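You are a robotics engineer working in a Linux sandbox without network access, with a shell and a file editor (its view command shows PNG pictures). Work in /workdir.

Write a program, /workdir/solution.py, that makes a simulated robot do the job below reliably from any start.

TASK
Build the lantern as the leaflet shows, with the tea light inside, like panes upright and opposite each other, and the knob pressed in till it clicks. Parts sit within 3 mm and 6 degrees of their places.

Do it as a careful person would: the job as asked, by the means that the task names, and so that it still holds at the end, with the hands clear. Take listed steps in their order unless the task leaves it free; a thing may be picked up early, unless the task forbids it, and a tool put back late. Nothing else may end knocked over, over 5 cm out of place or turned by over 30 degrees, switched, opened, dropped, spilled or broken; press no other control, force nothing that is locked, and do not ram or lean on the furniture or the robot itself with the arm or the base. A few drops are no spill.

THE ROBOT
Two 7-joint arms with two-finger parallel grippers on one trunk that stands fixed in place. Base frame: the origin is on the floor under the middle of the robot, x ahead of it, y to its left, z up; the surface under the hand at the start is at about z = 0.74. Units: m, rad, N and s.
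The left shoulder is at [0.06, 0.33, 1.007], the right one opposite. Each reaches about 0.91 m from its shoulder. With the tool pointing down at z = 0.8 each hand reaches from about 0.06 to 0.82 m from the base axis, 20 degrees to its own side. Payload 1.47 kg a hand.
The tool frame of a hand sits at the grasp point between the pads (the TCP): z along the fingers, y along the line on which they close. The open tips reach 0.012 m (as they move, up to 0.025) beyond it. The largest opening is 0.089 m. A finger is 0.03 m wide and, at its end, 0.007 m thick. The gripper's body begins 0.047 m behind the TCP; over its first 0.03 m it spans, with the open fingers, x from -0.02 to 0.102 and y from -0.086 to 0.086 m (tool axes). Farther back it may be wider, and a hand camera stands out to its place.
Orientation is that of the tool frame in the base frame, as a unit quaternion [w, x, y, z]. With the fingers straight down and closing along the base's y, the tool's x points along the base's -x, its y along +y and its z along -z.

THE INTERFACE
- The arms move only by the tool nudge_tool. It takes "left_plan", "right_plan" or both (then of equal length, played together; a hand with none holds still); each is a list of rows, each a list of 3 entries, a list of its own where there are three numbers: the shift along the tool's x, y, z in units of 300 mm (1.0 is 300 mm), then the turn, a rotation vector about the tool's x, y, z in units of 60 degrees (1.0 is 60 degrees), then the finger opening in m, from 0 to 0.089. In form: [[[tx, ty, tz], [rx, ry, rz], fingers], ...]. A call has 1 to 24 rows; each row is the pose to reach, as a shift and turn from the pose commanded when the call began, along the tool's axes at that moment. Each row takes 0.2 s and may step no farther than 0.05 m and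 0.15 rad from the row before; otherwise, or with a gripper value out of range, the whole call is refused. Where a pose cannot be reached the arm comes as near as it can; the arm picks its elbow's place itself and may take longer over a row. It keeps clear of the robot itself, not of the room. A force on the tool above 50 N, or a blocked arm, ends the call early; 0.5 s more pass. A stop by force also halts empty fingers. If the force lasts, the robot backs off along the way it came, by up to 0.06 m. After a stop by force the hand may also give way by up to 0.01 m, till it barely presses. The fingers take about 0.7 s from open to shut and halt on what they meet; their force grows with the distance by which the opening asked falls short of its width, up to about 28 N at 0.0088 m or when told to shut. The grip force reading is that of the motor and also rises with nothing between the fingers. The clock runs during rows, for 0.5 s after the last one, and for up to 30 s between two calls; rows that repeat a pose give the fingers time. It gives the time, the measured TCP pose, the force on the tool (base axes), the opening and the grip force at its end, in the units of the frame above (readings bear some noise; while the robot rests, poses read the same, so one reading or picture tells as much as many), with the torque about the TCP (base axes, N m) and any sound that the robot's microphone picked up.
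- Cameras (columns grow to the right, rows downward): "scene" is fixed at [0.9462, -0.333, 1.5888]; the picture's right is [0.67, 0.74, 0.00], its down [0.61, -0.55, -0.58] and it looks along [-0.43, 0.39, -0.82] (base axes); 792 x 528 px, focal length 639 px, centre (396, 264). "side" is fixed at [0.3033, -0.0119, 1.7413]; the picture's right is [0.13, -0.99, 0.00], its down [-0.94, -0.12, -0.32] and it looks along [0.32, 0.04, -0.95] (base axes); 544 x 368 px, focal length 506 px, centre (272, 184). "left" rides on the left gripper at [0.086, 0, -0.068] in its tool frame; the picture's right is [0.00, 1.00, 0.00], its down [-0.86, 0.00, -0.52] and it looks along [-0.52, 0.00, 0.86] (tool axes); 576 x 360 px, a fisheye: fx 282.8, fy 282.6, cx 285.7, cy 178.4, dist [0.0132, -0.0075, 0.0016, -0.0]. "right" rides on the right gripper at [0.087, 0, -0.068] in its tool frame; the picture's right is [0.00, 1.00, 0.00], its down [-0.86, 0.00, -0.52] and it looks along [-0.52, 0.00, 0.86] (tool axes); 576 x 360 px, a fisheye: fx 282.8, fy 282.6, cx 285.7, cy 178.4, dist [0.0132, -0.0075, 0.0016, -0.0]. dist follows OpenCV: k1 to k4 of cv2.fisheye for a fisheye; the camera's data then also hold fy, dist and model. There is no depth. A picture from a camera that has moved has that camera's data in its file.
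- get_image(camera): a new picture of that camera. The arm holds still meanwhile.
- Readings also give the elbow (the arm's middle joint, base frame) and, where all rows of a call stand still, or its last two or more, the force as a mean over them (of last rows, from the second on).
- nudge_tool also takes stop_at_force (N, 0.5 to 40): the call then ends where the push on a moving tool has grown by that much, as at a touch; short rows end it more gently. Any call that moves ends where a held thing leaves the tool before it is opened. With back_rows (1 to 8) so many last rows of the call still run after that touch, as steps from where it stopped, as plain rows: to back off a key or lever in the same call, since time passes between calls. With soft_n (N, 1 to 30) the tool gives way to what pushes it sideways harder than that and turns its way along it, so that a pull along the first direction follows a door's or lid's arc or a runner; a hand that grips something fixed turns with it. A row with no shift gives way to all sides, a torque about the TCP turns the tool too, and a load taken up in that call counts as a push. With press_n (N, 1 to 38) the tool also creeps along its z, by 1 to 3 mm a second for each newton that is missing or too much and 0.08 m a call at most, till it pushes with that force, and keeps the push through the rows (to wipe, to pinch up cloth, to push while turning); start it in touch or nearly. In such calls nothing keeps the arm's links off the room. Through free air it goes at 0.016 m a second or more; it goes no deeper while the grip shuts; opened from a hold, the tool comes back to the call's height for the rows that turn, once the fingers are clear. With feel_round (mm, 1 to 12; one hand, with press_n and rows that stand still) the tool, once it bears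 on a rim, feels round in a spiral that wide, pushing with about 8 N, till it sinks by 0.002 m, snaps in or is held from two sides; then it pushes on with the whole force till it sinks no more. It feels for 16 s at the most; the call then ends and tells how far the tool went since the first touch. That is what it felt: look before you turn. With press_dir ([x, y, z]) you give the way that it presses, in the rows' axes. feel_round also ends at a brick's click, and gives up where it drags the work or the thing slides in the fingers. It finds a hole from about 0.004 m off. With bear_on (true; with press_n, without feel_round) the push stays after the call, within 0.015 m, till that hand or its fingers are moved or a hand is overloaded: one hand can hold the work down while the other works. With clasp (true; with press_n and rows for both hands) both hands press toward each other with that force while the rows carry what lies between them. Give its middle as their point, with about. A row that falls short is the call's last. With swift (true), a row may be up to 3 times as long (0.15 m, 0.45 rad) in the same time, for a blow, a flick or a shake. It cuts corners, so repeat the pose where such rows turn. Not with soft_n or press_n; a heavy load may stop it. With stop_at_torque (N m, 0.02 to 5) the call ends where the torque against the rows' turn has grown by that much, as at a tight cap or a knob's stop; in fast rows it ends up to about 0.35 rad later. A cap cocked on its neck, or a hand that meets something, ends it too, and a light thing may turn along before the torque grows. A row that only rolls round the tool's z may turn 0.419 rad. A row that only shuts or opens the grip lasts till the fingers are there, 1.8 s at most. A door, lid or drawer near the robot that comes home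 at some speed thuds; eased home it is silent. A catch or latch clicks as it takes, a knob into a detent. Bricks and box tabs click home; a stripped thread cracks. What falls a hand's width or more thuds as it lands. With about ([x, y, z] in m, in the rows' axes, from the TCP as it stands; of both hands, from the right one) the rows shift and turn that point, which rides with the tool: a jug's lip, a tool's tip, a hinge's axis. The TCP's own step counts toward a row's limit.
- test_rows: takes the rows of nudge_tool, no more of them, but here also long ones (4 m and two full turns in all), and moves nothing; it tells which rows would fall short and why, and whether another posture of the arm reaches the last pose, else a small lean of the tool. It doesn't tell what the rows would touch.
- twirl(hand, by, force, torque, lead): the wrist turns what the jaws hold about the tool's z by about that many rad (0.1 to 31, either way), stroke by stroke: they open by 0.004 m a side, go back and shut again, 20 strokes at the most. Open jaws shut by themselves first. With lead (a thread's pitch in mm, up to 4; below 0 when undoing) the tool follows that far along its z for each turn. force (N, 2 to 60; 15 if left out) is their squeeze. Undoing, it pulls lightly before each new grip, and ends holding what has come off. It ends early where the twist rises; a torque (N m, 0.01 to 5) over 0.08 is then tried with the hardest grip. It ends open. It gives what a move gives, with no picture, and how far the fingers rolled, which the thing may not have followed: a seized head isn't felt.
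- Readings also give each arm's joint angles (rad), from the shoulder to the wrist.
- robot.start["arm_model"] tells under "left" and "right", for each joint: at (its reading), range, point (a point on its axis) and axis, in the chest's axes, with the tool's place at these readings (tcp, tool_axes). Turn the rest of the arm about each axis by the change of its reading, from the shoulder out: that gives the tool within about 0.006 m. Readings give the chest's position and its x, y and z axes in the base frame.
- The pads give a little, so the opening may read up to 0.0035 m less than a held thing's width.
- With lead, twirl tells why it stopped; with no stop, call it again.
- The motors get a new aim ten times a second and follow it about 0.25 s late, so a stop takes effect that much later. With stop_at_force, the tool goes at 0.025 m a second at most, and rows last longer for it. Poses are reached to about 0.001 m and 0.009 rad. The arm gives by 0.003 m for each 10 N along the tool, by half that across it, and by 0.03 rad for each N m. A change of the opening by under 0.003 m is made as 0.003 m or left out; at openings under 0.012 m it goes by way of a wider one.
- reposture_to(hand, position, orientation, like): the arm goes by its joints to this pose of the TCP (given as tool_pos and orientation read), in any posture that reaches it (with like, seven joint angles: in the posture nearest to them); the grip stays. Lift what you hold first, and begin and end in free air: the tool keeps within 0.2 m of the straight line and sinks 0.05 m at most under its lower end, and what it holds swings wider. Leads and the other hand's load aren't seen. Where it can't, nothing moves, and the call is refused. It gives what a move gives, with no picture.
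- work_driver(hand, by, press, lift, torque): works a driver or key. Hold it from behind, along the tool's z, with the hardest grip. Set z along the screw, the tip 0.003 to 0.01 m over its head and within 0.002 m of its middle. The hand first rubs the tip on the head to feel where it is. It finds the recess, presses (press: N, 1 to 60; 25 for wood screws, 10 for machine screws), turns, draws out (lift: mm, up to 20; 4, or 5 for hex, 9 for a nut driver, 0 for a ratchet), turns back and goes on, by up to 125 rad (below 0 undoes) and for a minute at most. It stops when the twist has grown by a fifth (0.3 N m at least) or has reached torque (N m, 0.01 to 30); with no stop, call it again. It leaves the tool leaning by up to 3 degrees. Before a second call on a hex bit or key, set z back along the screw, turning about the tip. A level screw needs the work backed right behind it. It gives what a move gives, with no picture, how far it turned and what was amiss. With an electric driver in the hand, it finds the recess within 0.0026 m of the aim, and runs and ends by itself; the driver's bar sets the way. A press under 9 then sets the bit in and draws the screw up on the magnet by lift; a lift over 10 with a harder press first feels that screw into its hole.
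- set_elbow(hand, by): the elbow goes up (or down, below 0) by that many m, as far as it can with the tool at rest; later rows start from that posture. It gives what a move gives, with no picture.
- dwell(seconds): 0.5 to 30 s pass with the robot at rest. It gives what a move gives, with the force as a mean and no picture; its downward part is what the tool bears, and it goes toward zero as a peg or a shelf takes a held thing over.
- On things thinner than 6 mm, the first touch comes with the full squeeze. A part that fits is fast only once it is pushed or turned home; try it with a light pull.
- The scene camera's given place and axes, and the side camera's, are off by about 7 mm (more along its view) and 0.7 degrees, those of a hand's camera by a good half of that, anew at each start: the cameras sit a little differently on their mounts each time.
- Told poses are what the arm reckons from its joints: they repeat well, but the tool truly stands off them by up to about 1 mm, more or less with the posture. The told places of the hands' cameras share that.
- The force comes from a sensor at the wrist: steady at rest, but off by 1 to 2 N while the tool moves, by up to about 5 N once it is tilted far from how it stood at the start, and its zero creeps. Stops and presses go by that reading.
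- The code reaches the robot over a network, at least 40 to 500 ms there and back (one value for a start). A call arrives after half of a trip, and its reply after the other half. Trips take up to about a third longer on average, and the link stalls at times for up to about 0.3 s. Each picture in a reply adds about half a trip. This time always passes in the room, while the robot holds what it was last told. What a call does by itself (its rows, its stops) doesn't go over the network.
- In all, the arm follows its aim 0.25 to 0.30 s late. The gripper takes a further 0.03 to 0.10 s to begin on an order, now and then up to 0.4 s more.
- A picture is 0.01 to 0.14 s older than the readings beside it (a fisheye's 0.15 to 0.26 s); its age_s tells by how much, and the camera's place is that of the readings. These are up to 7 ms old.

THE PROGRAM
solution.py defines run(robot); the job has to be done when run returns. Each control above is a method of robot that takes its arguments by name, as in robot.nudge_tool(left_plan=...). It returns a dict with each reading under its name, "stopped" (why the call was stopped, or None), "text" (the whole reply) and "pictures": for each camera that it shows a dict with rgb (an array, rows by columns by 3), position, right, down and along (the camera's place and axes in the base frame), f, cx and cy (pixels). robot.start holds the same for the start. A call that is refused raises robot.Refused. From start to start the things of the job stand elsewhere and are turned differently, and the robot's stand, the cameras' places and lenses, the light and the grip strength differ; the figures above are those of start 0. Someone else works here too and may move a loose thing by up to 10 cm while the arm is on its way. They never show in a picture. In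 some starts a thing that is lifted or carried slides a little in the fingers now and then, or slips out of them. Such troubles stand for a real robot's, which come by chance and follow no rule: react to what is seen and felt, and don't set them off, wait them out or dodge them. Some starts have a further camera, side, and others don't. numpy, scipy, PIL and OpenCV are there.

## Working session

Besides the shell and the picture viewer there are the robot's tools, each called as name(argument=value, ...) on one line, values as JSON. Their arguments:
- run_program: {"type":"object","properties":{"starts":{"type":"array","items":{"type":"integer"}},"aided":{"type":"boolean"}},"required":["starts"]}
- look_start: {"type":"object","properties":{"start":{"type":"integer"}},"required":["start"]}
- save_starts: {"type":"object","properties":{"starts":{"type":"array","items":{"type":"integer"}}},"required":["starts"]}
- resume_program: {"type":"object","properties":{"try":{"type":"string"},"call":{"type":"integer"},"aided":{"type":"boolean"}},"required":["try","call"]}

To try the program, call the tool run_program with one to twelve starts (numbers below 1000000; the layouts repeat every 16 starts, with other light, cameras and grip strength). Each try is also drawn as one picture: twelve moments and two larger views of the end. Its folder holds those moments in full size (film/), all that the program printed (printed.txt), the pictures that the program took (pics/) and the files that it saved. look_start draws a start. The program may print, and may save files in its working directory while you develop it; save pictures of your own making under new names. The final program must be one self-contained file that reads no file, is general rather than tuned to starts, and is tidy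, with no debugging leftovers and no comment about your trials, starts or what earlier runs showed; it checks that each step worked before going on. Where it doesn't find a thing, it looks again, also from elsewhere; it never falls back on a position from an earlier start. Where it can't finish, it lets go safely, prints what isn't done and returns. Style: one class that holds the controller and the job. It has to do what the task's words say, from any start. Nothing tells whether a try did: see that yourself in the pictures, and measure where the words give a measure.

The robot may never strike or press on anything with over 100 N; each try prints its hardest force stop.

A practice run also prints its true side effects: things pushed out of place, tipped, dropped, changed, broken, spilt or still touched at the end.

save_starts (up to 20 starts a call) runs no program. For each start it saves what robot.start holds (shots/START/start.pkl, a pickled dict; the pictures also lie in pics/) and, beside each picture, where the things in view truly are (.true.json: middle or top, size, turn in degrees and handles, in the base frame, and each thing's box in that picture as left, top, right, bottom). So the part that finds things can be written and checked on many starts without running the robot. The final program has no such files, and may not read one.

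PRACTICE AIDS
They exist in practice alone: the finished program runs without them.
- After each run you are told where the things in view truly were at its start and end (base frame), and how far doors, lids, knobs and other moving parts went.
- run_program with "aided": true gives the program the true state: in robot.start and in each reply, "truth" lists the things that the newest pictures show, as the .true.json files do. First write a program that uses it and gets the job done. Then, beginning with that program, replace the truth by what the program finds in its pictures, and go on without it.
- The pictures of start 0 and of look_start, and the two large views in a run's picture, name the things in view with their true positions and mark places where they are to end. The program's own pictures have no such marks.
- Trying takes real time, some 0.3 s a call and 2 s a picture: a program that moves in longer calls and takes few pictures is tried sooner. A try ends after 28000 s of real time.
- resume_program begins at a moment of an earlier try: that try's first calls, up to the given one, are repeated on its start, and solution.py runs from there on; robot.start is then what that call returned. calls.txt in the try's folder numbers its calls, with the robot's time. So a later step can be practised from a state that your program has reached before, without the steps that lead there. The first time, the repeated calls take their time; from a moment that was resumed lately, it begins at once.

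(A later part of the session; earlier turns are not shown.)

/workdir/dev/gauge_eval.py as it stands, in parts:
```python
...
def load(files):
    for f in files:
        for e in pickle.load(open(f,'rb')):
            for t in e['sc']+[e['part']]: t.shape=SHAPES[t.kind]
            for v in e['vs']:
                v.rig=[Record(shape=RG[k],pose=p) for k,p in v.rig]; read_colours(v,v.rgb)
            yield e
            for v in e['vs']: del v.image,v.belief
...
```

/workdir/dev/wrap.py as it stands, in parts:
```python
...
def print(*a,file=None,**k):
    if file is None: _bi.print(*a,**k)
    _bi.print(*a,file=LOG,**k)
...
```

```bash
cd /workdir; sed -n 1,330p src/60_job.py
```

```text
    # ---- Knowing the lantern

    def open_slots(self):
        """The empty slots of the leaflet's first unfinished step."""
        empty = [slot for slot in self.slots if slot.part is None]
        return [slot for slot in empty if slot.kind == empty[0].kind]

    def progress(self):
        return sum(slot.part is not None for slot in self.slots)

    def bearers(self, slot):
        under = {'red pane': 'post', 'green pane': 'post', 'frame': 'post', 'roof': 'frame', 'knob': 'roof'}.get(slot.kind)
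        return [other for other in self.slots if other.kind == under and other.part and norm((other.pose - slot.pose)[:2, 3]) < 65]

    def seat(self, slot):
        """The pose for a slot, taken from the tops of the parts that it will touch."""
        bearers = self.bearers(slot)
        if not bearers:
            return self.base.pose @ slot.pose
        corners = np.array(slab(12, 12, *[bearers[0].part.shape.high[2]] * 2))
        nominal = np.vstack([moved(self.base.pose @ other.pose, corners) for other in bearers])
        actual = np.vstack([moved(other.part.pose, corners) for other in bearers])
        a, b = ((points - points.mean(0)) @ (1, 1j, 0) for points in (nominal, actual))
        shift = pose(actual.mean(0) * (1, 1, 0)) @ yawed(np.angle(b @ a.conj(), deg=True)) @ pose(-nominal.mean(0) * (1, 1, 0))
        return shift @ self.base.pose @ slot.pose

    def sitting(self, part, slot):
        """A part's pose, turned as its slot has it, if it sits there; the knob may still want pressing. Else None."""
        spec, slack = KINDS[part.kind], 4.5 if part.kind == 'knob' else 1
        for flip, turn in itertools.product(spec.flips, spec.turns):
            where = part.pose @ flip @ yawed(turn)
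            off = inv(self.base.pose @ slot.pose) @ where
            if (norm(off[:2, 3]) < 4.5 and abs(off[2, 3]) < 3.5 * slack
                    and norm(turn_of(off)[:2]) < 3.5 * slack and abs(turn_of(off)[2]) < 9):
                return where
        return None

    def admit(self, part, slot):
        """Counts a part to the lantern if it sits in a slot. A pane's edges are hidden, but the grooves tell its place."""
        where = self.sitting(part, slot)
        if where is not None:
            part.pose, slot.part = self.seat(slot) if part.kind.endswith('pane') else where, part
        return where is not None

    def crooked(self):
        """The slots whose posts lean. A light touch tips a post, and it may stay jammed so."""
        return [slot for slot in self.slots if slot.kind == 'post' and slot.part and tilt_of(slot.part.pose) > 1.7]

    def plumb(self, slots, views):
        """Sees which of the posts in some slots have come to lean, or stand upright again."""
        for slot in [slot for slot in slots if slot.kind == 'post' and slot.part]:
            marks = [(0.5, slot.part.pose)]
            for turn in (UPRIGHT, (5, 0, 0), (-5, 0, 0), (0, 5, 0), (0, -5, 0)):
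                trial = self.new_thing('post', self.base.pose @ slot.pose @ pose(turn=turn), None)
                support = fit([trial], self.scenery(slot.part), views, (0.3, 0.3, 0.3, 3, 3, 0.5), (8, 4, 2), axes=trial.pose)
                marks.append((support - 0.05 * any(turn), trial.pose))
                if support > 0.8:
                    break
            found = max(marks, key=lambda mark: mark[0])[1]
            if among(slot, self.crooked()) or tilt_of(found) > 1.7:
                slot.part.pose = found

    def dismiss(self, slot):
        """Counts a slot's part as loose again, and so the panes that it bears."""
        for other in [other for other in self.slots if other.part and among(slot, self.bearers(other))] + [slot]:
            other.part.doubt, other.part = ANY_WAY, None

    def confirm_lantern(self, views):
        """Empties the slots of parts that have been upset. Those that others have shut in stay as they are."""
        filled = [slot for slot in self.slots if slot.part is not None]
        filled = filled[-1:] if self.slots[-3].part else filled[1:]
        self.plumb(filled, views)
        for slot in filled[::-1]:
            share, shown = filling(slot.part, self.scenery(slot.part), views)
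            if shown > 0.2 and share < 0.3:
                self.things = self.scenery(slot.part)
                self.dismiss(slot)

    def intruders(self):
        """The loose parts that lie on the base or reach over it."""
        parts = [thing for name, spec in KINDS.items() if spec.depth for thing in self.loose(name)]
        skins = [moved(inv(self.base.pose) @ part.pose, part.shape.skin) for part in parts]
        return [part for part, skin in zip(parts, skins) if ((abs(skin[:, :2]).max(1) < 58) & (skin[:, 2] > 13)).any()]

    # ---- Choosing grasps

    def effort(self, hand, tools, rise):
        """The cost of tool poses that the hand must also reach from above, and their postures; NaN out of reach."""
        _, first, index = np.unique(tools.reshape(-1, 16).round(2) + 0.0, axis=0, return_index=True, return_inverse=True)
        distinct, arm = tools.reshape(-1, 4, 4)[first], self.arms[hand]
        low, high = np.full((2, len(first), 7), np.nan)
        upright = lean_of(distinct) < 103
        low[upright] = solve(arm, distinct[upright])
        reached = ~np.isnan(low[:, 0])
        if reached.any():
            high[reached] = solve_from(arm, raised(rise) @ distinct[reached], low[reached])
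        costs = np.maximum(strain(low), strain(high)) + 0.3 * lean_of(distinct) + 25 * np.maximum(0, -distinct[:, 2, 0])
        return costs[index].reshape(tools.shape[:-2]), low[index].reshape(*tools.shape[:-2], 7)

    def crowding(self, part, tool, grasp, opening):
        """The cost of having the hand on a part, shut and open, among the other things."""
        obstacles, pieces = self.scenery(part), gripper(tool, opening)
        if gap_between(gripper(tool, grasp.width), [], 1) < 0.1 or gap_between(pieces, obstacles, 1) < 0.6:
            return np.inf
        gap = min(gap_between(gripper(tool @ raised(-back), opening), obstacles, 8) for back in (7, 22, 40))
        return 6 * (8 - gap) + 2 * overreach(pieces) if gap > 0.5 else np.inf

    def plan(self, part, errands):
        """The best hand, grasp and errand for a part, or None. Each errand has a goal and a cost."""
        spec, options = KINDS[part.kind], []
        goals, tolls = np.array([errand.goal for errand in errands]), np.array([errand.cost for errand in errands])
        grasps = [Record(start=part.pose @ flip, **vars(grasp)) for flip in spec.flips for grasp in spec.grasps
                  if lean_of(part.pose @ flip @ grasp.tool) < 64]
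        for hand in HANDS if grasps else ():
            pick, first = self.effort(hand, np.array([grasp.start @ grasp.tool for grasp in grasps]), 45)
            place, second = self.effort(hand, goals[:, None] @ np.array([grasp.tool for grasp in grasps]), spec.depth + spec.sag + 20)
            costs = pick + place + tolls[:, None] + [grasp.cost for grasp in grasps] + 1.5 * abs(first - second).max(2)
            costs += self.dice.uniform(0, 15 * self.setbacks[self.progress()], costs.shape)
            options += [(costs[g, k], hand, g, k) for g, k in np.argwhere(np.isfinite(costs))]
        best, at_pick = None, {}
        for cost, hand, g, k in sorted(options):
            if best is not None and cost >= best.cost:
                break
            grasp, tool = grasps[k], grasps[k].start @ grasps[k].tool
            if k not in at_pick:
                fits = part is self.base or gap_between(gripper(tool, grasp.opening), [part], 2) > 0.5
                at_pick[k] = self.crowding(part, tool, grasp, grasp.opening) if fits else np.inf
            cost += at_pick[k]
            if cost < (best.cost if best else np.inf):
                cost += max(self.crowding(part, where @ grasp.tool, grasp, grasp.width + 9) for where in (goals[g], *errands[g].via))
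            if cost < (best.cost if best else np.inf):
                best = Record(cost=cost, hand=hand, grasp=grasp, errand=errands[g])
        return best

    def errands_to(self, slots, turns):
        return [errand_to(raised(short) @ self.seat(slot) @ yawed(turn), short, slot, turn, short)
                for slot in slots for turn in turns for short in KINDS[slot.kind].shorts]

    def bare_spot(self, things):
        """A place on the table that is in easy reach and far from some things."""
        spots = np.array([(x, y) for x in range(430, 700, 15) for y in range(-420, 421, 15)])
        points = np.vstack([moved(thing.pose, thing.shape.skin[:120])[:, :2] for thing in things])
        room = np.minimum(norm(spots[:, None] - points, axis=2).min(1), 130)
        return spots[(room - 0.15 * norm(spots - (540, 0), axis=1)).argmax()]

    def detours(self, part, errands):
        """Errands that put a part where it can be taken in a better way: on a bare stretch of the table, or in its block."""
        spot = self.bare_spot(self.scenery(part))
        attitudes = [(turn, height) for turn, height in table_attitudes(part.kind) if turn[2, 2] > -0.9]
        goals = [pose((*(spot - moved(turn, part.shape.middle)[:2]), height)) @ turn for turn, height in attitudes[::len(attitudes) // 14 + 1]]
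        goals += [where for spec, where in self.homes if spec is KINDS[part.kind] and not self.overlaps(self.new_thing(part.kind, where, None))]
        result = []
        for goal in goals:
            onward = self.plan(Record(**{**vars(part), 'pose': goal}), errands)
            cost = onward.cost if onward else 900 - 300 * goal[2, 2] + self.dice.uniform(0, 60)
            result += [errand_to(goal @ yawed(spin), cost) for spin in KINDS[part.kind].turns]
        return result

    def choose(self, part, slots):
        """How to put a part into one of some slots or, if no grasp allows that, where it can be grasped anew."""
        errands = self.errands_to(slots, KINDS[part.kind].turns)
        choice = self.plan(part, errands)
        if choice is None and part.kind == 'post':
            choice = self.plan(part, self.errands_to(slots, QUARTERS))
        return choice or self.plan(part, self.detours(part, errands))

    def nearest(self, part, shift=(0, 0, 0)):
        """The gap between a part, when shifted, and the thing closest to it; and that thing."""
        points = moved(part.pose, part.shape.skin) + shift
        return min(((distance(thing.shape, moved(inv(thing.pose), points)).min(), thing) for thing in self.scenery(part)),
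                   key=lambda entry: entry[0])

    def plan_push(self, part, options):
        """Of some costs, poses of the shut fingers and strokes from there: the best pose and stroke and its hand; or None."""
        tools = np.reshape([[tool, pose(stroke) @ tool] for _, tool, stroke in options], (-1, 2, 4, 4))
        hands = [hand for hand in HANDS if options and self.held[hand] is None]
        costs = np.array([self.effort(hand, tools, 45)[0].max(1) + [option[0] for option in options] for hand in hands])
        others = [thing for thing in self.scenery(part) if not among(thing, self.held.values())]
        for side, k in sorted(np.argwhere(np.isfinite(costs)), key=lambda index: costs[tuple(index)]):
            _, tool, stroke = options[k]
            if all(gap_between(gripper(pose(shift) @ tool, 0), others, 2) > 1.2
                   for shift in (*np.linspace(0, stroke, 7), -30 * tool[:3, 2])):
                return hands[side], tool, stroke
        return None

    def plan_shove(self, part):
        """A push that takes a part towards more room.

        Strokes run along the sides of the closest thing or away from them. A knob on its head is pushed over.
        """
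        points, others, options = moved(part.pose, part.shape.skin), self.scenery(part), []
        crowd, (gap, wall) = np.vstack([moved(thing.pose, thing.shape.skin[:200]) for thing in others]), self.nearest(part)
        level = points[:, 2].min() + (21 if part.kind == 'knob' and part.pose[2, 2] < -0.9 else 2)
        for turn, length in itertools.product(range(0, 360, 45), (40, 70, 110, 160)):
            axes = levelled(wall.pose, 0) @ yawed(turn)
            stroke, local = length * axes[:3, 0], moved(inv(axes), points)
            if min(self.nearest(part, stroke * share)[0] for share in np.linspace(0, 1, 9)) > min(2, gap) - 1:
                room = norm((crowd - points.mean(0) - stroke)[:, :2], axis=1) - 0.4 * (crowd[:, 2] - TABLE)
                stretch = min(self.stretch(hand, points.mean(0) + stroke) for hand in HANDS)
                cost = 0.3 * length - 3 * min(70, room.min()) + max(620, stretch) + 5 * max(0, 420 - points[0, 0] - stroke[0])
                for aside, yaw, pitch in itertools.product(range(-15, 16, 3), (90, 270), (0, -12, 12, -24, 24)):
                    tip = (local[:, 0].min() - 10, local[:, 1].mean() + aside, level + 15 * abs(np.radians(pitch)))
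                    options.append((cost + 2 * abs(aside), axes @ downward(yaw, pitch, tip) @ raised(-finger_tip(0)), stroke))
        return self.plan_push(part, options)

    def plan_straightening(self, slot):
        """A push on the head of a leaning post that ends where its side will be when it stands upright."""
        upright, head = self.base.pose @ slot.pose, slab(18, 18, 92, 105)
        axes = yawed(np.angle(slot.part.pose[:2, 2] @ (-1, -1j), deg=True), moved(upright, (0, 0, 95)))
        start, end = (moved(inv(axes) @ where, head)[:, 0].min() for where in (slot.part.pose, upright))
        return self.plan_push(slot.part, [
            (0, axes @ downward(yaw, pitch, (start - 14, 0, 0)) @ raised(-finger_tip(0)), (end - start + 6.5) * axes[:3, 0])
            for yaw in (90, 270) for pitch in (0, -15, 15, -30, 30)])

    def plan_slide(self):
        """Poses that lead the base into the clear and into easy reach of both hands; and the small parts in that way."""
        start, others = self.base.pose, self.scenery(self.base)
        moves = np.array([(0, 0, 0)] + [(x - start[0, 3], y - start[1, 3], yaw) for x in range(455, 680, 12)
                                        for y in range(-180, 181, 12) for yaw in (0, -14, 14, -28, 28)])
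        ways = np.array([[pose((x, y, 0)) @ start @ yawed(yaw) for x, y, yaw in np.linspace(0, move, 6)] for move in moves])
        back = inv(ways)[..., :2, :]
        gaps = np.array([abs(back[..., :3] @ moved(thing.pose, thing.shape.skin[:120]).T + back[..., 3:]).max(2).min(2) - 60
                         for thing in others])
        crowding = 2 * np.maximum(0, 45 - gaps[..., -1]) + 1000 * (gaps.min(2) < np.minimum(10, gaps[..., 0] - 1))
        tolls = np.array([{'roof': 50, 'tea light': 50, 'knob': 90}.get(thing.kind, np.inf) for thing in others])
        stretch = np.maximum(*[self.stretch(hand, ways[:, -1, :3, 3]) for hand in HANDS])
        costs = (np.maximum(stretch, 600) + 2 * np.maximum(stretch, 655) + np.minimum(crowding, tolls[:, None]).sum(0)
                 + 0.1 * norm(moves[:, :2], axis=1) + 0.2 * abs(moves[:, 2]))
        best = costs.argmin()
        if stretch[0] < 660 or costs[best] > costs[0] - 35:
            return None, []
        return ways[best], [thing for thing, wanted in zip(others, crowding[:, best] > tolls) if wanted]

    # ---- Taking

    def examine(self, part):
        """Measures a loose part from close by, and sees which way round it is. Returns the views."""
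        self.focus = part.pose[:2, 3]
        hand = self.free_hand(self.focus)
        views = self.inspect(hand, part, (190,) * (4 if part.doubt == ANY_WAY else 2))
        if self.measure(part, views, (7, 4, 2, 2)) < 0.45:
            self.things = self.things if part is self.base else self.scenery(part)
            raise RuntimeError(f'the {part.kind} is not where it was seen')
        if part.kind.endswith('pane') and upside_down(part, self.things, views):
            part.pose = part.pose @ turned_over(104, (1, 0, 0))
        if part.kind == 'post':
            for _ in range(3):
                if groove_turn(part, self.things, views)[1] < 0.7:
                    views = self.inspect(hand, part, (190,), views)
                    self.measure(part, views)
            part.pose = part.pose @ yawed(groove_turn(part, self.things, views)[0])
        part.pose = bedded(part)
        return views

    def take(self, part, choice, views):
        hand, grasp, part.pose = choice.hand, choice.grasp, choice.grasp.start
        self.park(other_hand(hand))
        self.set_jaws(hand, grasp.opening)
        self.travel(hand, part.pose @ grasp.tool @ raised(-40))
        view = self.look(hand)
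        if self.measure(Record(**vars(part)), [view], (3, 2), (1, 1, 0.3, 0.3, 0.3, 1)) < 0.3:
            raise RuntimeError(f'the {part.kind} is not where it was seen')
        self.measure(part, views + [view], (3, 2), (1.5, 1.5, 0.5, 0.5, 0.5, 2))
        part.pose = bedded(part)
        goal = part.pose @ grasp.tool
        self.straight(hand, goal @ raised(-30))
        shut, spread = (gap_between(gripper(goal, opening), []) for opening in (grasp.width, grasp.opening))
        if shut < 1.4:
            self.straight(hand, goal, 3, stop_at_force=5)
            self.sink(hand, spread + 3, 3)
            self.straight(hand, raised(spread - shut + 0.3) @ self.aim[hand])
        else:
            self.straight(hand, goal, 3, stop_at_force=5)
        if norm((self.tool(hand) - goal)[:3, 3]) > 3:
            raise RuntimeError(f'the fingers met something before the {part.kind}')
        self.set_jaws(hand, 0)
        if abs(self.width(hand) - grasp.width + 1) > 3.2 or self.width(hand) < 1:
            self.set_jaws(hand, grasp.opening)
            raise RuntimeError(f'the fingers did not close on the {part.kind}')
        off = inv(self.tool(hand)) @ part.pose @ grasp.tool
        part.grip = pose(off[:3, 3] * (1, 0, 1), turn_of(off) * (0, 1, 0)) @ inv(grasp.tool)
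        part.origin, part.width, part.pose = part.pose, self.width(hand), self.tool(hand) @ part.grip
        self.held[hand], self.errand, self.clicked = part, choice.errand, False
        if KINDS[part.kind].sag and part.doubt != ANY_WAY:
            self.homes.append((KINDS[part.kind], part.origin))
        self.lift(hand, 35)

    def push(self, hand, tool, stroke, grounded=False):
        """Makes a stroke with the shut fingers; if grounded, just clear of what lies under them."""
        self.park(other_hand(hand))
        self.jaws[hand] = 0.0
        self.travel(hand, tool @ raised(-35))
        self.straight(hand, tool, 3, stop_at_force=5)
        if grounded:
            self.sink(hand, 4, 3)
            self.straight(hand, raised(0.8) @ self.aim[hand])
        self.straight(hand, pose(stroke) @ self.aim[hand], 3, stop_at_force=6)
        self.straight(hand, pose(-4 * unit(stroke)) @ self.aim[hand] @ raised(-40), 5)

    def shove(self, part, views):
        """Pushes a part away from what it lies against, if there is a way to. It then has to be found again."""
        gap, wall = self.nearest(part)
        if gap < 25 and wall.doubt and not among(wall, self.lantern()):
            self.measure(wall, views, (3, 2))
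        choice = self.plan_shove(part)
        if choice is not None:
            self.push(*choice, grounded=True)
            self.things = self.scenery(part)

    def straighten(self, slot):
        """Pushes a leaning post upright. If it does not stay so, it has to be put in anew."""
        for hand in sorted(HANDS, key=lambda side: self.held[side] is not None):
            self.reach(hand, [self.resting_pose(hand)])
        self.focus = slot.part.pose[:2, 3]
        for _ in range(2):
            choice = self.plan_straightening(slot)
            if choice is not None:
                self.push(*choice)
            self.plumb([slot], self.inspect(self.free_hand(slot.part.pose[:2, 3]), slot.part))
            if not among(slot, self.crooked()):
                return
        self.dismiss(slot)
        raise RuntimeError('a post does not stand upright')

    def fetch(self, slots):
        """Takes up a part for one of some slots, unless it sits there already; but first any other that is in the way."""
        name = slots[0].kind
        if not self.loose(name):
            raise RuntimeError(f'no {name} is to be seen')
```

```bash
cd /workdir; sed -n 331,600p src/60_job.py
```

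```text
        part = min(self.loose(name) + self.intruders(), key=lambda thing: (
            thing.kind != name or all(self.sitting(thing, slot) is None for slot in slots), thing.kind == name,
            norm((thing.pose - self.base.pose)[:2, 3]) / (3 if thing.doubt == ANY_WAY else 1)))
        views = self.examine(part)
        if part.kind != name:
            choice = self.plan(part, self.detours(part, self.errands_to([slot for slot in self.slots if slot.kind == part.kind], (0,))))
        elif any(self.admit(part, slot) for slot in slots):
            return self.confirm_lantern(views)
        else:
            choice = self.choose(part, slots)
        if choice is None:
            self.shove(part, views)
            raise RuntimeError(f'the {part.kind} could not be grasped as it lay')
        self.take(part, choice, views)

    def settle_base(self):
        """If the base should be slid elsewhere, takes up a part that is in its way, or else the base."""
        way, hindrances = self.plan_slide()
        choice, part = None, [*hindrances, self.base][0]
        if way is not None:
            views, errands = self.examine(part), [errand_to(way[-1], via=way[1:-1])]
            if hindrances:
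                spot = self.bare_spot(self.scenery(part) + [self.new_thing('base', where, None) for where in way])
                errands = [errand_to(pose((*spot - part.pose[:2, 3], 0)) @ part.pose @ yawed(turn)) for turn in KINDS[part.kind].turns]
            choice = self.plan(part, errands)
        self.settled = choice is None
        if choice is not None:
            self.take(part, choice, views)

    # ---- Putting

    def watch(self, hand):
        """Brings the free hand to where its camera sees the foot of the held part from the side."""
        helper, part = other_hand(hand), self.held[hand]
        self.jaws[helper] = 89.0
        self.reach(helper, self.vantages(helper, part.pose[:3, 3], 285, (-26, -36, -46), subject=part,
                                         drop=KINDS[part.kind].depth + KINDS[part.kind].sag + 20, across=part.pose[:3, 0] if part.kind.endswith('pane')
                                         else np.cross(self.tool(hand)[:3, 1], (0, 0, 1))))

    def sight(self, hand):
        """Pictures from both hands. The lantern is measured in the first one that shows it well; the other is made to agree."""
        own, side, group = self.look(hand), self.look(other_hand(hand)), self.lantern()
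        carry(group, levelled(self.base.pose, TABLE))
        before = self.base.pose
        first = fit(group, self.things, [own], (2, 2, 0.7, 0.1, 0.1, 1.5), (6, 3, 2), axes=before)
        carry(group, self.base.pose if first > 0.55 else before)
        before = self.base.pose
        second = fit(group, self.things, [side], (3, 3, 1.5, 0.3, 0.3, 1.5), (8, 4, 2, 2), axes=before)
        leads = second > 0.42 and first < np.clip(second - 0.1, 0.55, 0.7)
        carry(group + [side], levelled(self.base.pose, TABLE) if leads else before)
        if max(first, second) < 0.42:
            raise RuntimeError('the lantern is not where it was seen')
        return [own, side] if second > 0.35 and not self.parked(other_hand(hand)) else [own]

    def gauge(self, hand, slot):
        """Measures the parts that will bear the held one, and how that lies in the fingers: it may have slid or swung."""
        views, part, tool = self.sight(hand), self.held[hand], self.tool(hand)
        self.plumb(self.bearers(slot), views)
        for bearer in self.bearers(slot):
            fit([bearer.part], self.things, views, (0.5, 0.5, 0.1, 0.3, 0.3, 1), (3, 2), axes=bearer.part.pose)
        axes = tool @ pose((0, 0, 15), (0, np.degrees(np.arctan2(-tool[2, 0], -tool[2, 2])), 0))
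        others, marks = self.scenery(part), []
        for slide, swing in itertools.product(range(0, 19 + KINDS[part.kind].sag, 9), (0, -9, 9)):
            trial = Record(**{**vars(part), 'pose': axes @ pose((0, 0, slide), (0, swing, 0)) @ inv(axes) @ part.pose})
            support = fit([trial], others, views, (1, 0.4, 5, 0.4, 2, 0.01), (10, 5, 2, 2), axes=axes)
            marks.append((support - 0.1 * bool(slide or swing), trial.pose))
            if marks[-1][0] > 0.8:
                break
        part.pose = max(marks, key=lambda mark: mark[0])[1]
        part.grip = inv(tool) @ part.pose

    def line_up(self, hand, goal):
        """Brings the held part's foot over a goal. The joints settle a little differently at each approach."""
        part, wish = self.held[hand], goal
        self.straight(hand, wish @ inv(part.grip), 5)
        for allowed in (0.35, 0.4, 0.45, 0.5, 0.6):
            miss = (goal - part.pose)[:3, 3] * (1, 1, 0)
            if norm(miss) < allowed:
                break
            wish = pose(0.5 * miss) @ wish
            self.follow(hand, [raised(rise) @ wish @ inv(part.grip) for rise in (5, 5, 0, 0)])

    def sink(self, hand, depth, force):
        """Lowers the hand until it meets something, gently at both ends of the way."""
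        drops = [0.0]
        while drops[-1] < depth:
            drops.append(drops[-1] + (5 if 12 < drops[-1] < depth - 18 else 1.3))
        self.follow(hand, [raised(-drop) @ self.aim[hand] for drop in drops[1:]], stop_at_force=force)

    def press(self, hand, forces, over):
        """Pushes down with one force after another until the knob clicks, keeping the hand over a pose; then eases off."""
        for force in [*forces, 2]:
            if force == 2 or not self.clicked:
                back = pose((over - self.tool(hand))[:3, 3] * (1, 1, 0))
                self.follow(hand, [back @ self.aim[hand]] * 6, press_n=force, press_dir=(-self.aim[hand][2, :3]).tolist())

    def stick_knob(self, hand, slot):
        """Presses the held knob down, ever harder, until it will stand by itself. Returns whether its peg is in the hole."""
        knob, roof = self.held[hand], self.bearers(slot)[0].part
        self.sink(hand, 11, 3)
        start = self.tool(hand)
        for force in (11, 14, 17, 20, 23):
            self.press(hand, (force - 5, force), start)
            self.gauge(hand, slot)
            *aside, height = (inv(roof.pose @ raised(roof.shape.high[2])) @ knob.pose)[:3, 3]
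            if self.clicked or height < 3.6 or norm(aside) + height > 7:
                break
        return self.clicked or norm(aside) + height < 7

    def thread_pane(self, hand, errand, goal):
        """Lowers the held pane into its grooves. If it misses one, it tips the post with too little force to feel."""
        pane = self.held[hand]
        for height in (74, errand.short):
            self.sink(hand, (pane.pose - goal)[2, 3] - height, 4)
            self.plumb(self.bearers(errand.slot), self.sight(hand))
            if (pane.pose - goal)[2, 3] > height + 4.5 or self.crooked():
                return False
        return True

    def insert(self, hand, errand, goal):
        """Lowers the held part from just over its seat. Returns whether it went in."""
        part, depth = self.held[hand], KINDS[errand.slot.kind].depth
        if part.kind == 'knob':
            return self.stick_knob(hand, errand.slot)
        if errand.short:
            return self.thread_pane(hand, errand, goal)
        self.sink(hand, depth + 9, 4 if part.kind == 'tea light' else 8)
        return (part.pose - goal)[2, 3] < min(4.5, 0.55 * depth)

    def release(self, hand):
        part, self.held[hand] = self.held[hand], None
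        self.set_jaws(hand, min(89, part.width + 10))
        self.straight(hand, self.aim[hand] @ raised(-40), 8)

    def put(self, hand, errand):
        """Puts the held part into its slot and checks that it sits there."""
        part, slot = self.held[hand], errand.slot
        spec = KINDS[part.kind]
        self.travel(hand, raised(spec.depth + spec.sag + 20) @ self.seat(slot) @ yawed(errand.turn) @ inv(part.grip))
        self.watch(hand)
        if spec.sag:
            self.gauge(hand, slot)
            self.straight(hand, raised(spec.depth + 15) @ self.seat(slot) @ yawed(errand.turn) @ inv(part.grip), 8)
        for trial in TRIALS:
            self.gauge(hand, slot)
            if self.crooked():
                return
            goal, aside = self.seat(slot) @ yawed(errand.turn), unit(self.tool(hand)[:3, 1] * (1, 1, 0))
            shift = spec.play * (trial[0] * np.cross(aside, (0, 0, 1)) + trial[1] * aside)
            self.line_up(hand, pose(shift) @ raised(spec.depth + 3) @ goal)
            if self.insert(hand, errand, goal):
                break
            self.straight(hand, raised(max(5, spec.depth + 6 - (part.pose - goal)[2, 3])) @ self.aim[hand], 8)
        else:
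            raise RuntimeError(f'the {part.kind} does not go in')
        part.pose, part.doubt = part.pose if part.kind == 'knob' else goal, ANY_WAY
        self.release(hand)
        views = self.sight(hand)
        agreement = self.measure(part, views, (5, 3, 2), (0.5, 0.5, 2, 0.7, 0.7, 1))
        if agreement > (0.35 if errand.short else 0.6) and self.admit(part, slot):
            self.confirm_lantern(views)

    def set_down(self, hand, goal):
        """Puts the held part on the table or back where it was taken from."""
        part = self.held[hand]
        if part is self.base:
            return self.slide_base(hand, goal)
        hover = 22 + KINDS[part.kind].sag
        self.travel(hand, raised(hover + 6) @ goal @ inv(part.grip))
        for trial in TRIALS[:6]:
            self.line_up(hand, pose((*trial, hover)) @ goal)
            self.sink(hand, hover + 6, 4)
            if (part.pose - goal)[2, 3] < 6:
                break
        self.release(hand)
        part.doubt = ANY_WAY

    def slide_base(self, hand, goal):
        """Leads the base along the table: its rim gives too little hold to carry it over other things."""
        self.straight(hand, raised(1) @ goal @ inv(self.base.grip), 4, stop_at_force=6)
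        self.release(hand)
        self.examine(self.base)

    def press_knob(self):
        """Presses on the knob with the shut fingers, ever harder, until it clicks."""
        knob = self.slots[-1].part
        over = moved(knob.pose, (0, 0, knob.shape.high[2] + finger_tip(0) + 12))
        tools = np.array([downward(yaw, 0, over) for yaw in range(0, 360, 20)])
        costs = np.nan_to_num([self.effort(hand, tools, 20)[0] for hand in HANDS], nan=1e9)
        side, k = np.unravel_index(costs.argmin(), costs.shape)
        hand = HANDS[side]
        self.park(other_hand(hand))
        self.jaws[hand] = 0.0
        self.travel(hand, tools[k])
        self.sight(hand)
        self.straight(hand, pose((moved(knob.pose, (0, 0, knob.shape.high[2])) - over) * (1, 1, 0)) @ tools[k])
        self.sink(hand, 19, 3)
        if self.reading['stopped']:
            self.press(hand, (9, 15, 21, 27, 33, 38), self.tool(hand))
        self.straight(hand, raised(40) @ self.aim[hand], 8)
        if not self.clicked:
            raise RuntimeError('the knob has not clicked')

    # ---- The job

    def advance(self):
        """Does the next thing that is needed."""
        holder, slots = next((hand for hand in HANDS if self.held[hand]), None), self.open_slots()
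        if not self.surveyed:
            self.survey()
        elif holder and self.errand.slot is None:
            self.set_down(holder, self.errand.goal)
        elif self.crooked() and (holder or not self.intruders()):
            self.straighten(self.crooked()[0])
        elif holder and among(self.errand.slot, slots):
            self.put(holder, self.errand)
        elif holder:
            self.set_down(holder, self.held[holder].origin)
        elif not self.settled:
            self.settle_base()
        elif slots:
            self.fetch(slots)
        elif not self.clicked:
            self.press_knob()
        else:
            self.check()

    def check(self):
        """Looks the finished lantern over from a few sides."""
        middle = moved(self.base.pose, (0, 0, 130))
        views = self.observe(self.free_hand(middle), middle, (260, 260, 260), pitches=(0, -14, -28))
        self.find_lantern(views)
        self.confirm_lantern(views)
        self.finished = not self.open_slots()

    def stand_back(self):
        """Puts down what is held and takes both hands away."""
        for hand in HANDS:
            try:
                if self.held[hand]:
                    self.set_down(hand, self.held[hand].origin)
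                self.withdraw()
            except (RuntimeError, self.robot.Refused) as trouble:
                print(f'While standing back: {trouble}.')

    def build(self):
        for hand in HANDS:
            self.unfold(hand)
        for _ in range(100):
            done = self.progress()
            if self.finished or self.setbacks[done] > 9:
                break
            try:
                self.advance()
            except (RuntimeError, self.robot.Refused) as trouble:
                print(f'Setback: {trouble}.')
                self.setbacks[done] += 1
                self.surveyed = False
                for part in filter(None, self.held.values()):
                    if self.setbacks[done] % 2 == 0:
                        self.errand = errand_to(part.origin)
        self.stand_back()
        undone = [slot.kind for slot in self.slots if slot.part is None] + ['click of the knob'] * (not self.clicked)
        print(f"Not done: {', '.join(undone)}." if undone else 'The lantern is built.')


def run(robot):
    LanternBuilder(robot).build()
```

```bash
cd /workdir; ls view | head -50; ls dev; cat dev/exp_drill.py; cat dev/wrap.py
```

```text
a.png
b.png
scenes0.png
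scenes1.png
scenes2.png
scenes3.png
around.py
bench.py
cal0.py
cal1.py
collect1.py
colours.pkl
cover.py
e.py
ed.py
exp_drill.py
exp_knob.py
exp_mini.py
exp_survey.py
fix0_left.npy
gauge_eval.py
gauges.py
ge2.py
ge3.py
head0.py
kin0.py
kin1.py
knobs.py
lean.py
lg.sh
lg2.sh
lib0.py
m1.py
meas0.py
mont.py
pics.py
pm.py
pm2.py
replay.py
restock.py
story.sh
summ.py
t1.py
t10.py
t11.py
t2.py
t3.py
t4.py
t5.py
t6.py
t7.py
t8.py
t9.py
t_common.py
track.py
vis0.py
wrap.py

# drop drill: opens the fingers on the way for some parts
DRILL=dict(p={'tea light':.5,'post':.35,'red pane':.55,'green pane':.55,'frame':.55,'roof':.55,'knob':.55},done=set(),rng=None)
_lift=LanternBuilder.lift
def _lf(self,hand,least):
    part=self.held[hand]
    if DRILL['rng'] is None: DRILL['rng']=np.random.default_rng(int(abs(self.base.pose[:2,3]).sum()*1000))
    r=DRILL['rng']
    if least and self.progress() not in DRILL['done'] and self.errand.slot is not None:
        DRILL['done'].add(self.progress())
        if r.random()<DRILL['p'].get(part.kind,0): DRILL['arm']=dict(hand=hand,skip=int(r.random()<0.75),w=part.width,kind=part.kind)
    _lift(self,hand,least)
LanternBuilder.lift=_lf
def _drill(kw):
    a=DRILL.get('arm'); plan=a and kw.get(a['hand']+'_plan')
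    if not plan: return
    if a['skip']: a['skip']-=1; return
    k=int(DRILL['rng'].integers(min(2,len(plan)-1),max(3,min(14,len(plan)-3))))
    plan+=[list(plan[-1]) for _ in range(min(24-len(plan),max(0,k+8-len(plan))))]
    for row in plan[k:k+3]: row[2]=min(0.089,(a['w']+7)/1000)
    DRILL['fired']=(a['kind'],k,len(plan)); del DRILL['arm']
_adv=LanternBuilder.advance
def _ad(self):
    if self.setbacks[self.progress()]>5: self.finished=True; return
    _adv(self)
LanternBuilder.advance=_ad

# ---------------- dev wrapper
import pickle as _pk, time as _tm, builtins as _bi, traceback as _tb
LOG=open('log.txt','w',buffering=1)
np.set_printoptions(precision=2,suppress=True,linewidth=220)
_T=[]
_NM={'base':'lantern base','post':'grooved post','tea light':'battery tea light','red pane':'red star pane','green pane':'green tree pane','frame':'top frame','roof':'lantern roof','knob':'brass knob'}
def _err(t):
    mid=moved(t.pose,t.shape.middle); c=[x for x in _T if x['name']==_NM.get(t.kind,t.kind)]
    if not c: return ''
    x=min(c,key=lambda x:norm(np.array(x['centre'])*1000-mid)); yaw=np.degrees(np.arctan2(t.pose[1,0],t.pose[0,0])); per=360 if t.kind=='post' else 90
    return f" ERR {mid-np.array(x['centre'])*1000} yaw {(yaw-x['yaw']+per/2)%per-per/2:.1f} tilt {np.degrees(np.arccos(min(1,t.pose[2,2]))):.1f}/{x.get('tilt')}"
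class _Rec:
    def __init__(s,r): s._r=r; s.start=r.start; s.Refused=r.Refused; s.n=0; s.f=open('calls.pkl','wb'); s.t=r.start['t']; s._dump(('start',{},r.start))
    def _dump(s,x): _pk.dump(x,s.f); s.f.flush()
    def __getattr__(s,name):
        fn=getattr(s._r,name)
        def call(**kw):
            s.n+=1
            if 'DRILL' in globals() and name=='nudge_tool': _drill(kw)
            try: r=fn(**kw)
            except s.Refused as e:
                s._dump((name,kw,str(e))); print(f'#{s.n} {name} REFUSED {e}',file=LOG); raise
            s._dump((name,kw,r)); s.t=r.get('t',s.t)
            if name=='get_image' and r.get('truth'): _T[:]=r['truth']
            h=kw.get('hand') or kw.get('camera') or ('left' if 'left_plan' in kw else 'right')
            if name=='get_image': print(f'#{s.n} pic {h}',file=LOG)
            else:
                if 'DRILL' in globals() and DRILL.get('fired'): print('DROP',DRILL.pop('fired'),file=LOG)
                ex=[l for l in r['text'].split('\n') if not l.startswith(('left_','right_','t:','chest','stopped','left joints allow','right joints allow'))]
                print(f"#{s.n} t={s.t} {name} {h} n={len(kw.get(h+'_plan',[]))} {({k:v for k,v in kw.items() if k not in('left_plan','right_plan','hand','position','orientation','like')})} p={np.array(r[h+'_tool_pos'])*1000} w={r[h+'_width']*1000:.1f} F={r[h+'_wrist_force']} {str(r['stopped'])[:90] if r['stopped'] else ''} {ex if ex else ''}",file=LOG)
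            return r
        return call
_fit=fit
_FITS=open('fits.pkl','wb'); _REC=[]
def fit(group,scenery,views,spread,*a,**k):
    before=[t.pose.copy() for t in group]; vp=[v.pose.copy() for v in views]
    p=group[0].pose.copy(); q=_fit(group,scenery,views,spread,*a,**k); d=group[0].pose
    _pk.dump(dict(kinds=[t.kind for t in group],before=before,after=[t.pose.copy() for t in group],views=[(v.n,p) for v,p in zip(views,vp)],scenery=[(t.kind,t.pose.copy()) for t in scenery if not any(t is g for g in group)],spread=spread,a=a,k=k,q=q,n=_REC[0].n),_FITS); _FITS.flush()
    if spread[0]>2e-3: print(f"      fit {group[0].kind}{'+' if len(group)>1 else ''} v={len(views)} q={q:.2f} at {d[:3,3]} moved {(d-p)[:3,3]} turned {turn_of(d@inv(p))}"+_err(group[0]),file=LOG)
    return q
def print(*a,file=None,**k):
    if file is None: _bi.print(*a,**k)
    _bi.print(*a,file=LOG,**k)
def _trace(name):
    f=getattr(LanternBuilder,name,None)
    if f is None: return
    def g(self,*a,**k):
        t=_tm.process_time(); print(f"> {name} {[getattr(x,'kind',x) for x in [y[0] if isinstance(y,list) and y and name=='fetch' else getattr(y,'slot',y) for y in a] if isinstance(x,str) or hasattr(x,'kind')]}",file=LOG)
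        r=f(self,*a,**k)
        print(f"< {name} {_tm.process_time()-t:.1f}s {r if isinstance(r,(float,bool,np.floating)) else (r.hand,round(r.cost),r.grasp.width,getattr(r.errand,'turn',0),getattr(r.errand,'short',0),round(float(lean_of(r.grasp.start@r.grasp.tool))),round(float(lean_of(r.errand.goal@r.grasp.tool)))) if name=='plan' and r else [(t.kind,t.pose[:3,3].round().tolist()) for t in self.things] if name=='take_stock' else ''}",file=LOG); return r
    setattr(LanternBuilder,name,g)
for _n in 'straighten insert shove take put plan survey calibrate take_stock press_knob examine settle_base fetch set_down check detours find_lantern'.split(): _trace(_n)
_admit=LanternBuilder.admit
def _adm(self,part,slot):
    off=(inv(self.base.pose@slot.pose)@part.pose)[:3,3].round(1); r=_admit(self,part,slot)
    if r: print('placed',part.kind,off,file=LOG)
    return r
LanternBuilder.admit=_adm
_look=LanternBuilder.look
def _lk(self,hand):
    v=_look(self,hand); v.n=_REC[0].n; return v
LanternBuilder.look=_lk
_run=run
def run(robot):
    t=_tm.time(); r=_Rec(robot); _REC.append(r); _run(r); print('real',round(_tm.time()-t),'cpu',round(_tm.process_time()))
def _snap(name):
    f=getattr(LanternBuilder,name,None)
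    if f is None: return
    def g(self,*a,**k):
        n=_REC[0].n; _pk.dump({k_:v for k_,v in vars(self).items() if k_!='robot'},open(f'state_{n}.pkl','wb')); print(f'= state {n}',file=LOG)
        return f(self,*a,**k)
    setattr(LanternBuilder,name,g)
for _n in ('fetch','press_knob'): _snap(_n)
def _resumed(robot,run_,n):
    b=LanternBuilder.__new__(LanternBuilder); b.__dict__.update(_pk.load(open(f'/workdir/runs/{run_}/state_{n}.pkl','rb'))); b.robot=robot; robot.n=n; _B.append(b)
    b.__dict__.setdefault('setbacks',[0]*13); b.__dict__.setdefault('homes',[])
    for t in b.things: t.shape=shape_of(t.kind,t.pose); t.doubt=ANY_WAY if t.doubt==ANY_WAY else t.doubt
    return b
_init=LanternBuilder.__init__; _B=[]
def _ini(self,robot): _init(self,robot); _B.append(self)
LanternBuilder.__init__=_ini
_run2=run
def run(robot):
    try: _run2(robot)
    except Exception as e:
        print('CRASH',repr(e),[f'{f.name}:{f.lineno}' for f in _tb.extract_tb(e.__traceback__) if f.name not in('g','run')])
    finally:
        if _B: _pk.dump({k_:v for k_,v in vars(_B[-1]).items() if k_!='robot'},open('state_end.pkl','wb'))
```

View /workdir/start0/pics/000_scene.png

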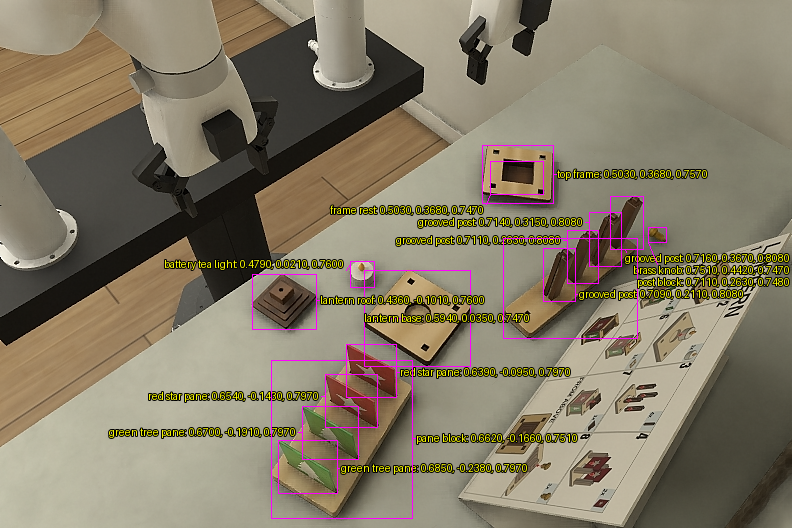

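```bash
cd /workdir; ls shots shots/0 shots/0/pics; ls runs | head -30; ls pics | head; df -h . | tail -1; python - <<'E'
from PIL import Image
import glob
ims=[]
for s in range(16):
    for f in glob.glob(f'shots/{s}/pics/*side.png'):
        ims.append(f)
print(ims)
E
```

```text
shots:
0
1
10
11
12
13
14
15
2
3
4
5
6
7
8
9

shots/0:
pics
start.pkl

shots/0/pics:
000_left.json
000_left.png
000_left.true.json
000_right.json
000_right.png
000_right.true.json
000_scene.json
000_scene.png
000_scene.true.json
000_side.json
000_side.png
000_side.true.json
002_start0
003_start0
004_start0
005_start1
006_start16
006_start17
006_start18
006_start19
006_start20
006_start21
006_start22
006_start23
007_start2
008_start3
009_start3
010_start3
011_start10
011_start3
012_start10
012_start3
013_start36
013_start37
013_start38
013_start39
013_start40
013_start41
013_start43
013_start44
013_start45
013_start46
/dev/vda        252G  9.2G   73G  12% /
['shots/0/pics/000_side.png', 'shots/1/pics/000_side.png', 'shots/2/pics/000_side.png', 'shots/3/pics/000_side.png', 'shots/4/pics/000_side.png', 'shots/5/pics/000_side.png', 'shots/6/pics/000_side.png', 'shots/7/pics/000_side.png', 'shots/8/pics/000_side.png', 'shots/9/pics/000_side.png', 'shots/10/pics/000_side.png', 'shots/11/pics/000_side.png', 'shots/12/pics/000_side.png', 'shots/13/pics/000_side.png', 'shots/14/pics/000_side.png', 'shots/15/pics/000_side.png']
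```

```bash
cd /workdir; ls runs/005_start1 runs/005_start1/pics | head -60; cat dev/replay.py; cat dev/pics.py
```

```text
runs/005_start1:
calls.txt
film
film.png
pics
printed.txt
solution.py

runs/005_start1/pics:
000_left.json
000_left.png
000_right.json
000_right.png
000_scene.json
000_scene.png
000_side.json
000_side.png
from t_common import *
def calls(d):
    out=[]
    with open(d+'/calls.pkl','rb') as f:
        while True:
            try: out.append(pickle.load(f))
            except EOFError: return out
class Fake:
    Refused=ValueError
    def __init__(s,start): s.start=start
    def get_image(s,camera): return s.pic
def views_of(d,mount=None,only=None):
    C=calls(d); fk=Fake(C[0][2]); b=LanternBuilder(fk); V={}
    if mount: b.mount=mount
    for n,(name,kw,r) in enumerate(C):
        if isinstance(r,str): continue
        if name=='get_image':
            if only is not None and n not in only: continue
            fk.pic=r; v=b.look(kw['camera']); v.rgb=r['pictures'][kw['camera']]['rgb']; v.n=n; v.truth=r.get('truth'); v.tool=b.tool(kw['camera']); V[n]=v
        elif 'left_tool_pos' in r: b.reading=r
    return b,V
def truth_of(s):
    import json
    T=[]
    for f in glob.glob(f'/workdir/shots/{s%16}/pics/*.true.json'):
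        j=json.load(open(f)); T+= j if isinstance(j,list) else j.get('things',j.get('truth'))
    return from_truth(T)
def calibrated(d,only=None):
    C=calls(d); N=[n for n,c in enumerate(C) if c[0]=='get_image'][:20]
    fx=d+'/mount.pkl'
    if not os.path.exists(fx):
        b,V=views_of(d,only=N[10:]); T=from_truth([t for v in V.values() for t in v.truth or []]) or truth_of(int(d.split('start')[-1])); base=[t for t in T if t.kind=='base'][0]; m={}
        for h in HANDS:
            m[h]=np.eye(4); fit([base],[],[v for v in V.values() if v.hand==h],(8,8,0.3,0.1,0.1,4),(14,9,5,3,2,2),mount=m[h])
        pickle.dump(m,open(fx,'wb'))
    return views_of(d,pickle.load(open(fx,'rb')),only)
def fits_of(d):
    out=[]
    with open(d+'/fits.pkl','rb') as f:
        while True:
            try: out.append(pickle.load(f))
            except EOFError: return out
def scene_of(d,F,V=None):
    V=V or views_of(d,only=[n for n,_ in F['views']])[1]; vs=[]
    for n,p in F['views']: v=Record(**vars(V[n])); v.pose=p; vs.append(v)
    mk=lambda k,p:Record(kind=k,shape=shape_of(k,p),pose=p)
    return [mk(k,p) for k,p in zip(F['kinds'],F['before'])],[mk(k,p) for k,p in F['scenery']],vs
def fitpic(v,group,scenery,sc=4,r=300,cls=False):
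    im=cv2.resize(classpic(v) if cls else (255*(v.rgb[:,:,::-1]/255.)**0.7).astype(np.uint8),None,fx=sc,fy=sc,interpolation=cv2.INTER_CUBIC)
    for t in group:
        P,N,Cc=expected_edges(v,t,group+scenery)
        if len(P)<2: continue
        px=project(v,P); off,lk,_=trace_edges(v,px,N,Cc,4)
        for u,n,o,l in zip(px,N,off,lk):
            f=lambda x:tuple(np.round((x+0.5)*sc-0.5).astype(int).tolist())
            if l>0.3: cv2.line(im,f(u),f(u+o*n),(0,255,255),1)
            cv2.circle(im,f(u),2,(255,255,0) if l>0.3 else (255,0,255),-1)
    c=project(v,moved(group[0].pose,group[0].shape.middle))*sc
    return cv2.getRectSubPix(im,(2*r,2*r),tuple(map(float,c)))
def state_of(d,n='end'):
    b=LanternBuilder.__new__(LanternBuilder); b.__dict__.update(pickle.load(open(f'/workdir/runs/{d}/state_{n}.pkl','rb')))
    for t in b.things: t.shape=shape_of(t.kind,t.pose); t.doubt=ANY_WAY if t.doubt==ANY_WAY else t.doubt
    b.__dict__.setdefault('setbacks',[0]*13); b.__dict__.setdefault('homes',[])
    return b
from replay import *
# pics.py run cols scale n[:x0,y0,x1,y1] ...
C=calls('runs/'+sys.argv[1]); ims=[]
for a in sys.argv[4:]:
    n,_,c=a.partition(':'); i=list(C[int(n)][2]['pictures'].values())[0]['rgb'][:,:,::-1]
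    if c: x0,y0,x1,y1=map(int,c.split(',')); i=i[y0:y1,x0:x1]
    i=cv2.resize((255*(i/255.)**0.7).astype(np.uint8),None,fx=float(sys.argv[3]),fy=float(sys.argv[3]),interpolation=cv2.INTER_CUBIC); cv2.putText(i,n,(4,14),0,0.5,(255,255,0),1); ims.append(i)
mont(ims,int(sys.argv[2]))
```

```bash
cd /workdir; python - <<'E'
from PIL import Image
import glob,json
ims=[]
for s in (0,3,5,9):
    j=json.load(open(f'shots/{s}/pics/000_side.true.json'))
    im=Image.open(f'shots/{s}/pics/000_scene.png')
    ims.append(im)
im=Image.open('start0/pics/000_scene.png').crop((440,220,792,528)).resize((1056,924),Image.BICUBIC).rotate(-125,expand=False)
im.save('view/a.png')
E
ls runs/002_start0 runs/002_start0/pics | head -40
```

```text
runs/002_start0:
a0.pkl
a1.pkl
a10.pkl
a11.pkl
a12.pkl
a13.pkl
a14.pkl
a15.pkl
a2.pkl
a3.pkl
a4.pkl
a5.pkl
a6.pkl
a7.pkl
a8.pkl
a9.pkl
calls.txt
film
film.png
pics
printed.txt
solution.py

runs/002_start0/pics:
000_left.json
000_left.png
000_right.json
000_right.png
000_scene.json
000_scene.png
000_side.json
000_side.png
002_right.json
002_right.png
004_right.json
004_right.png
006_right.json
006_right.png
009_right.json
```

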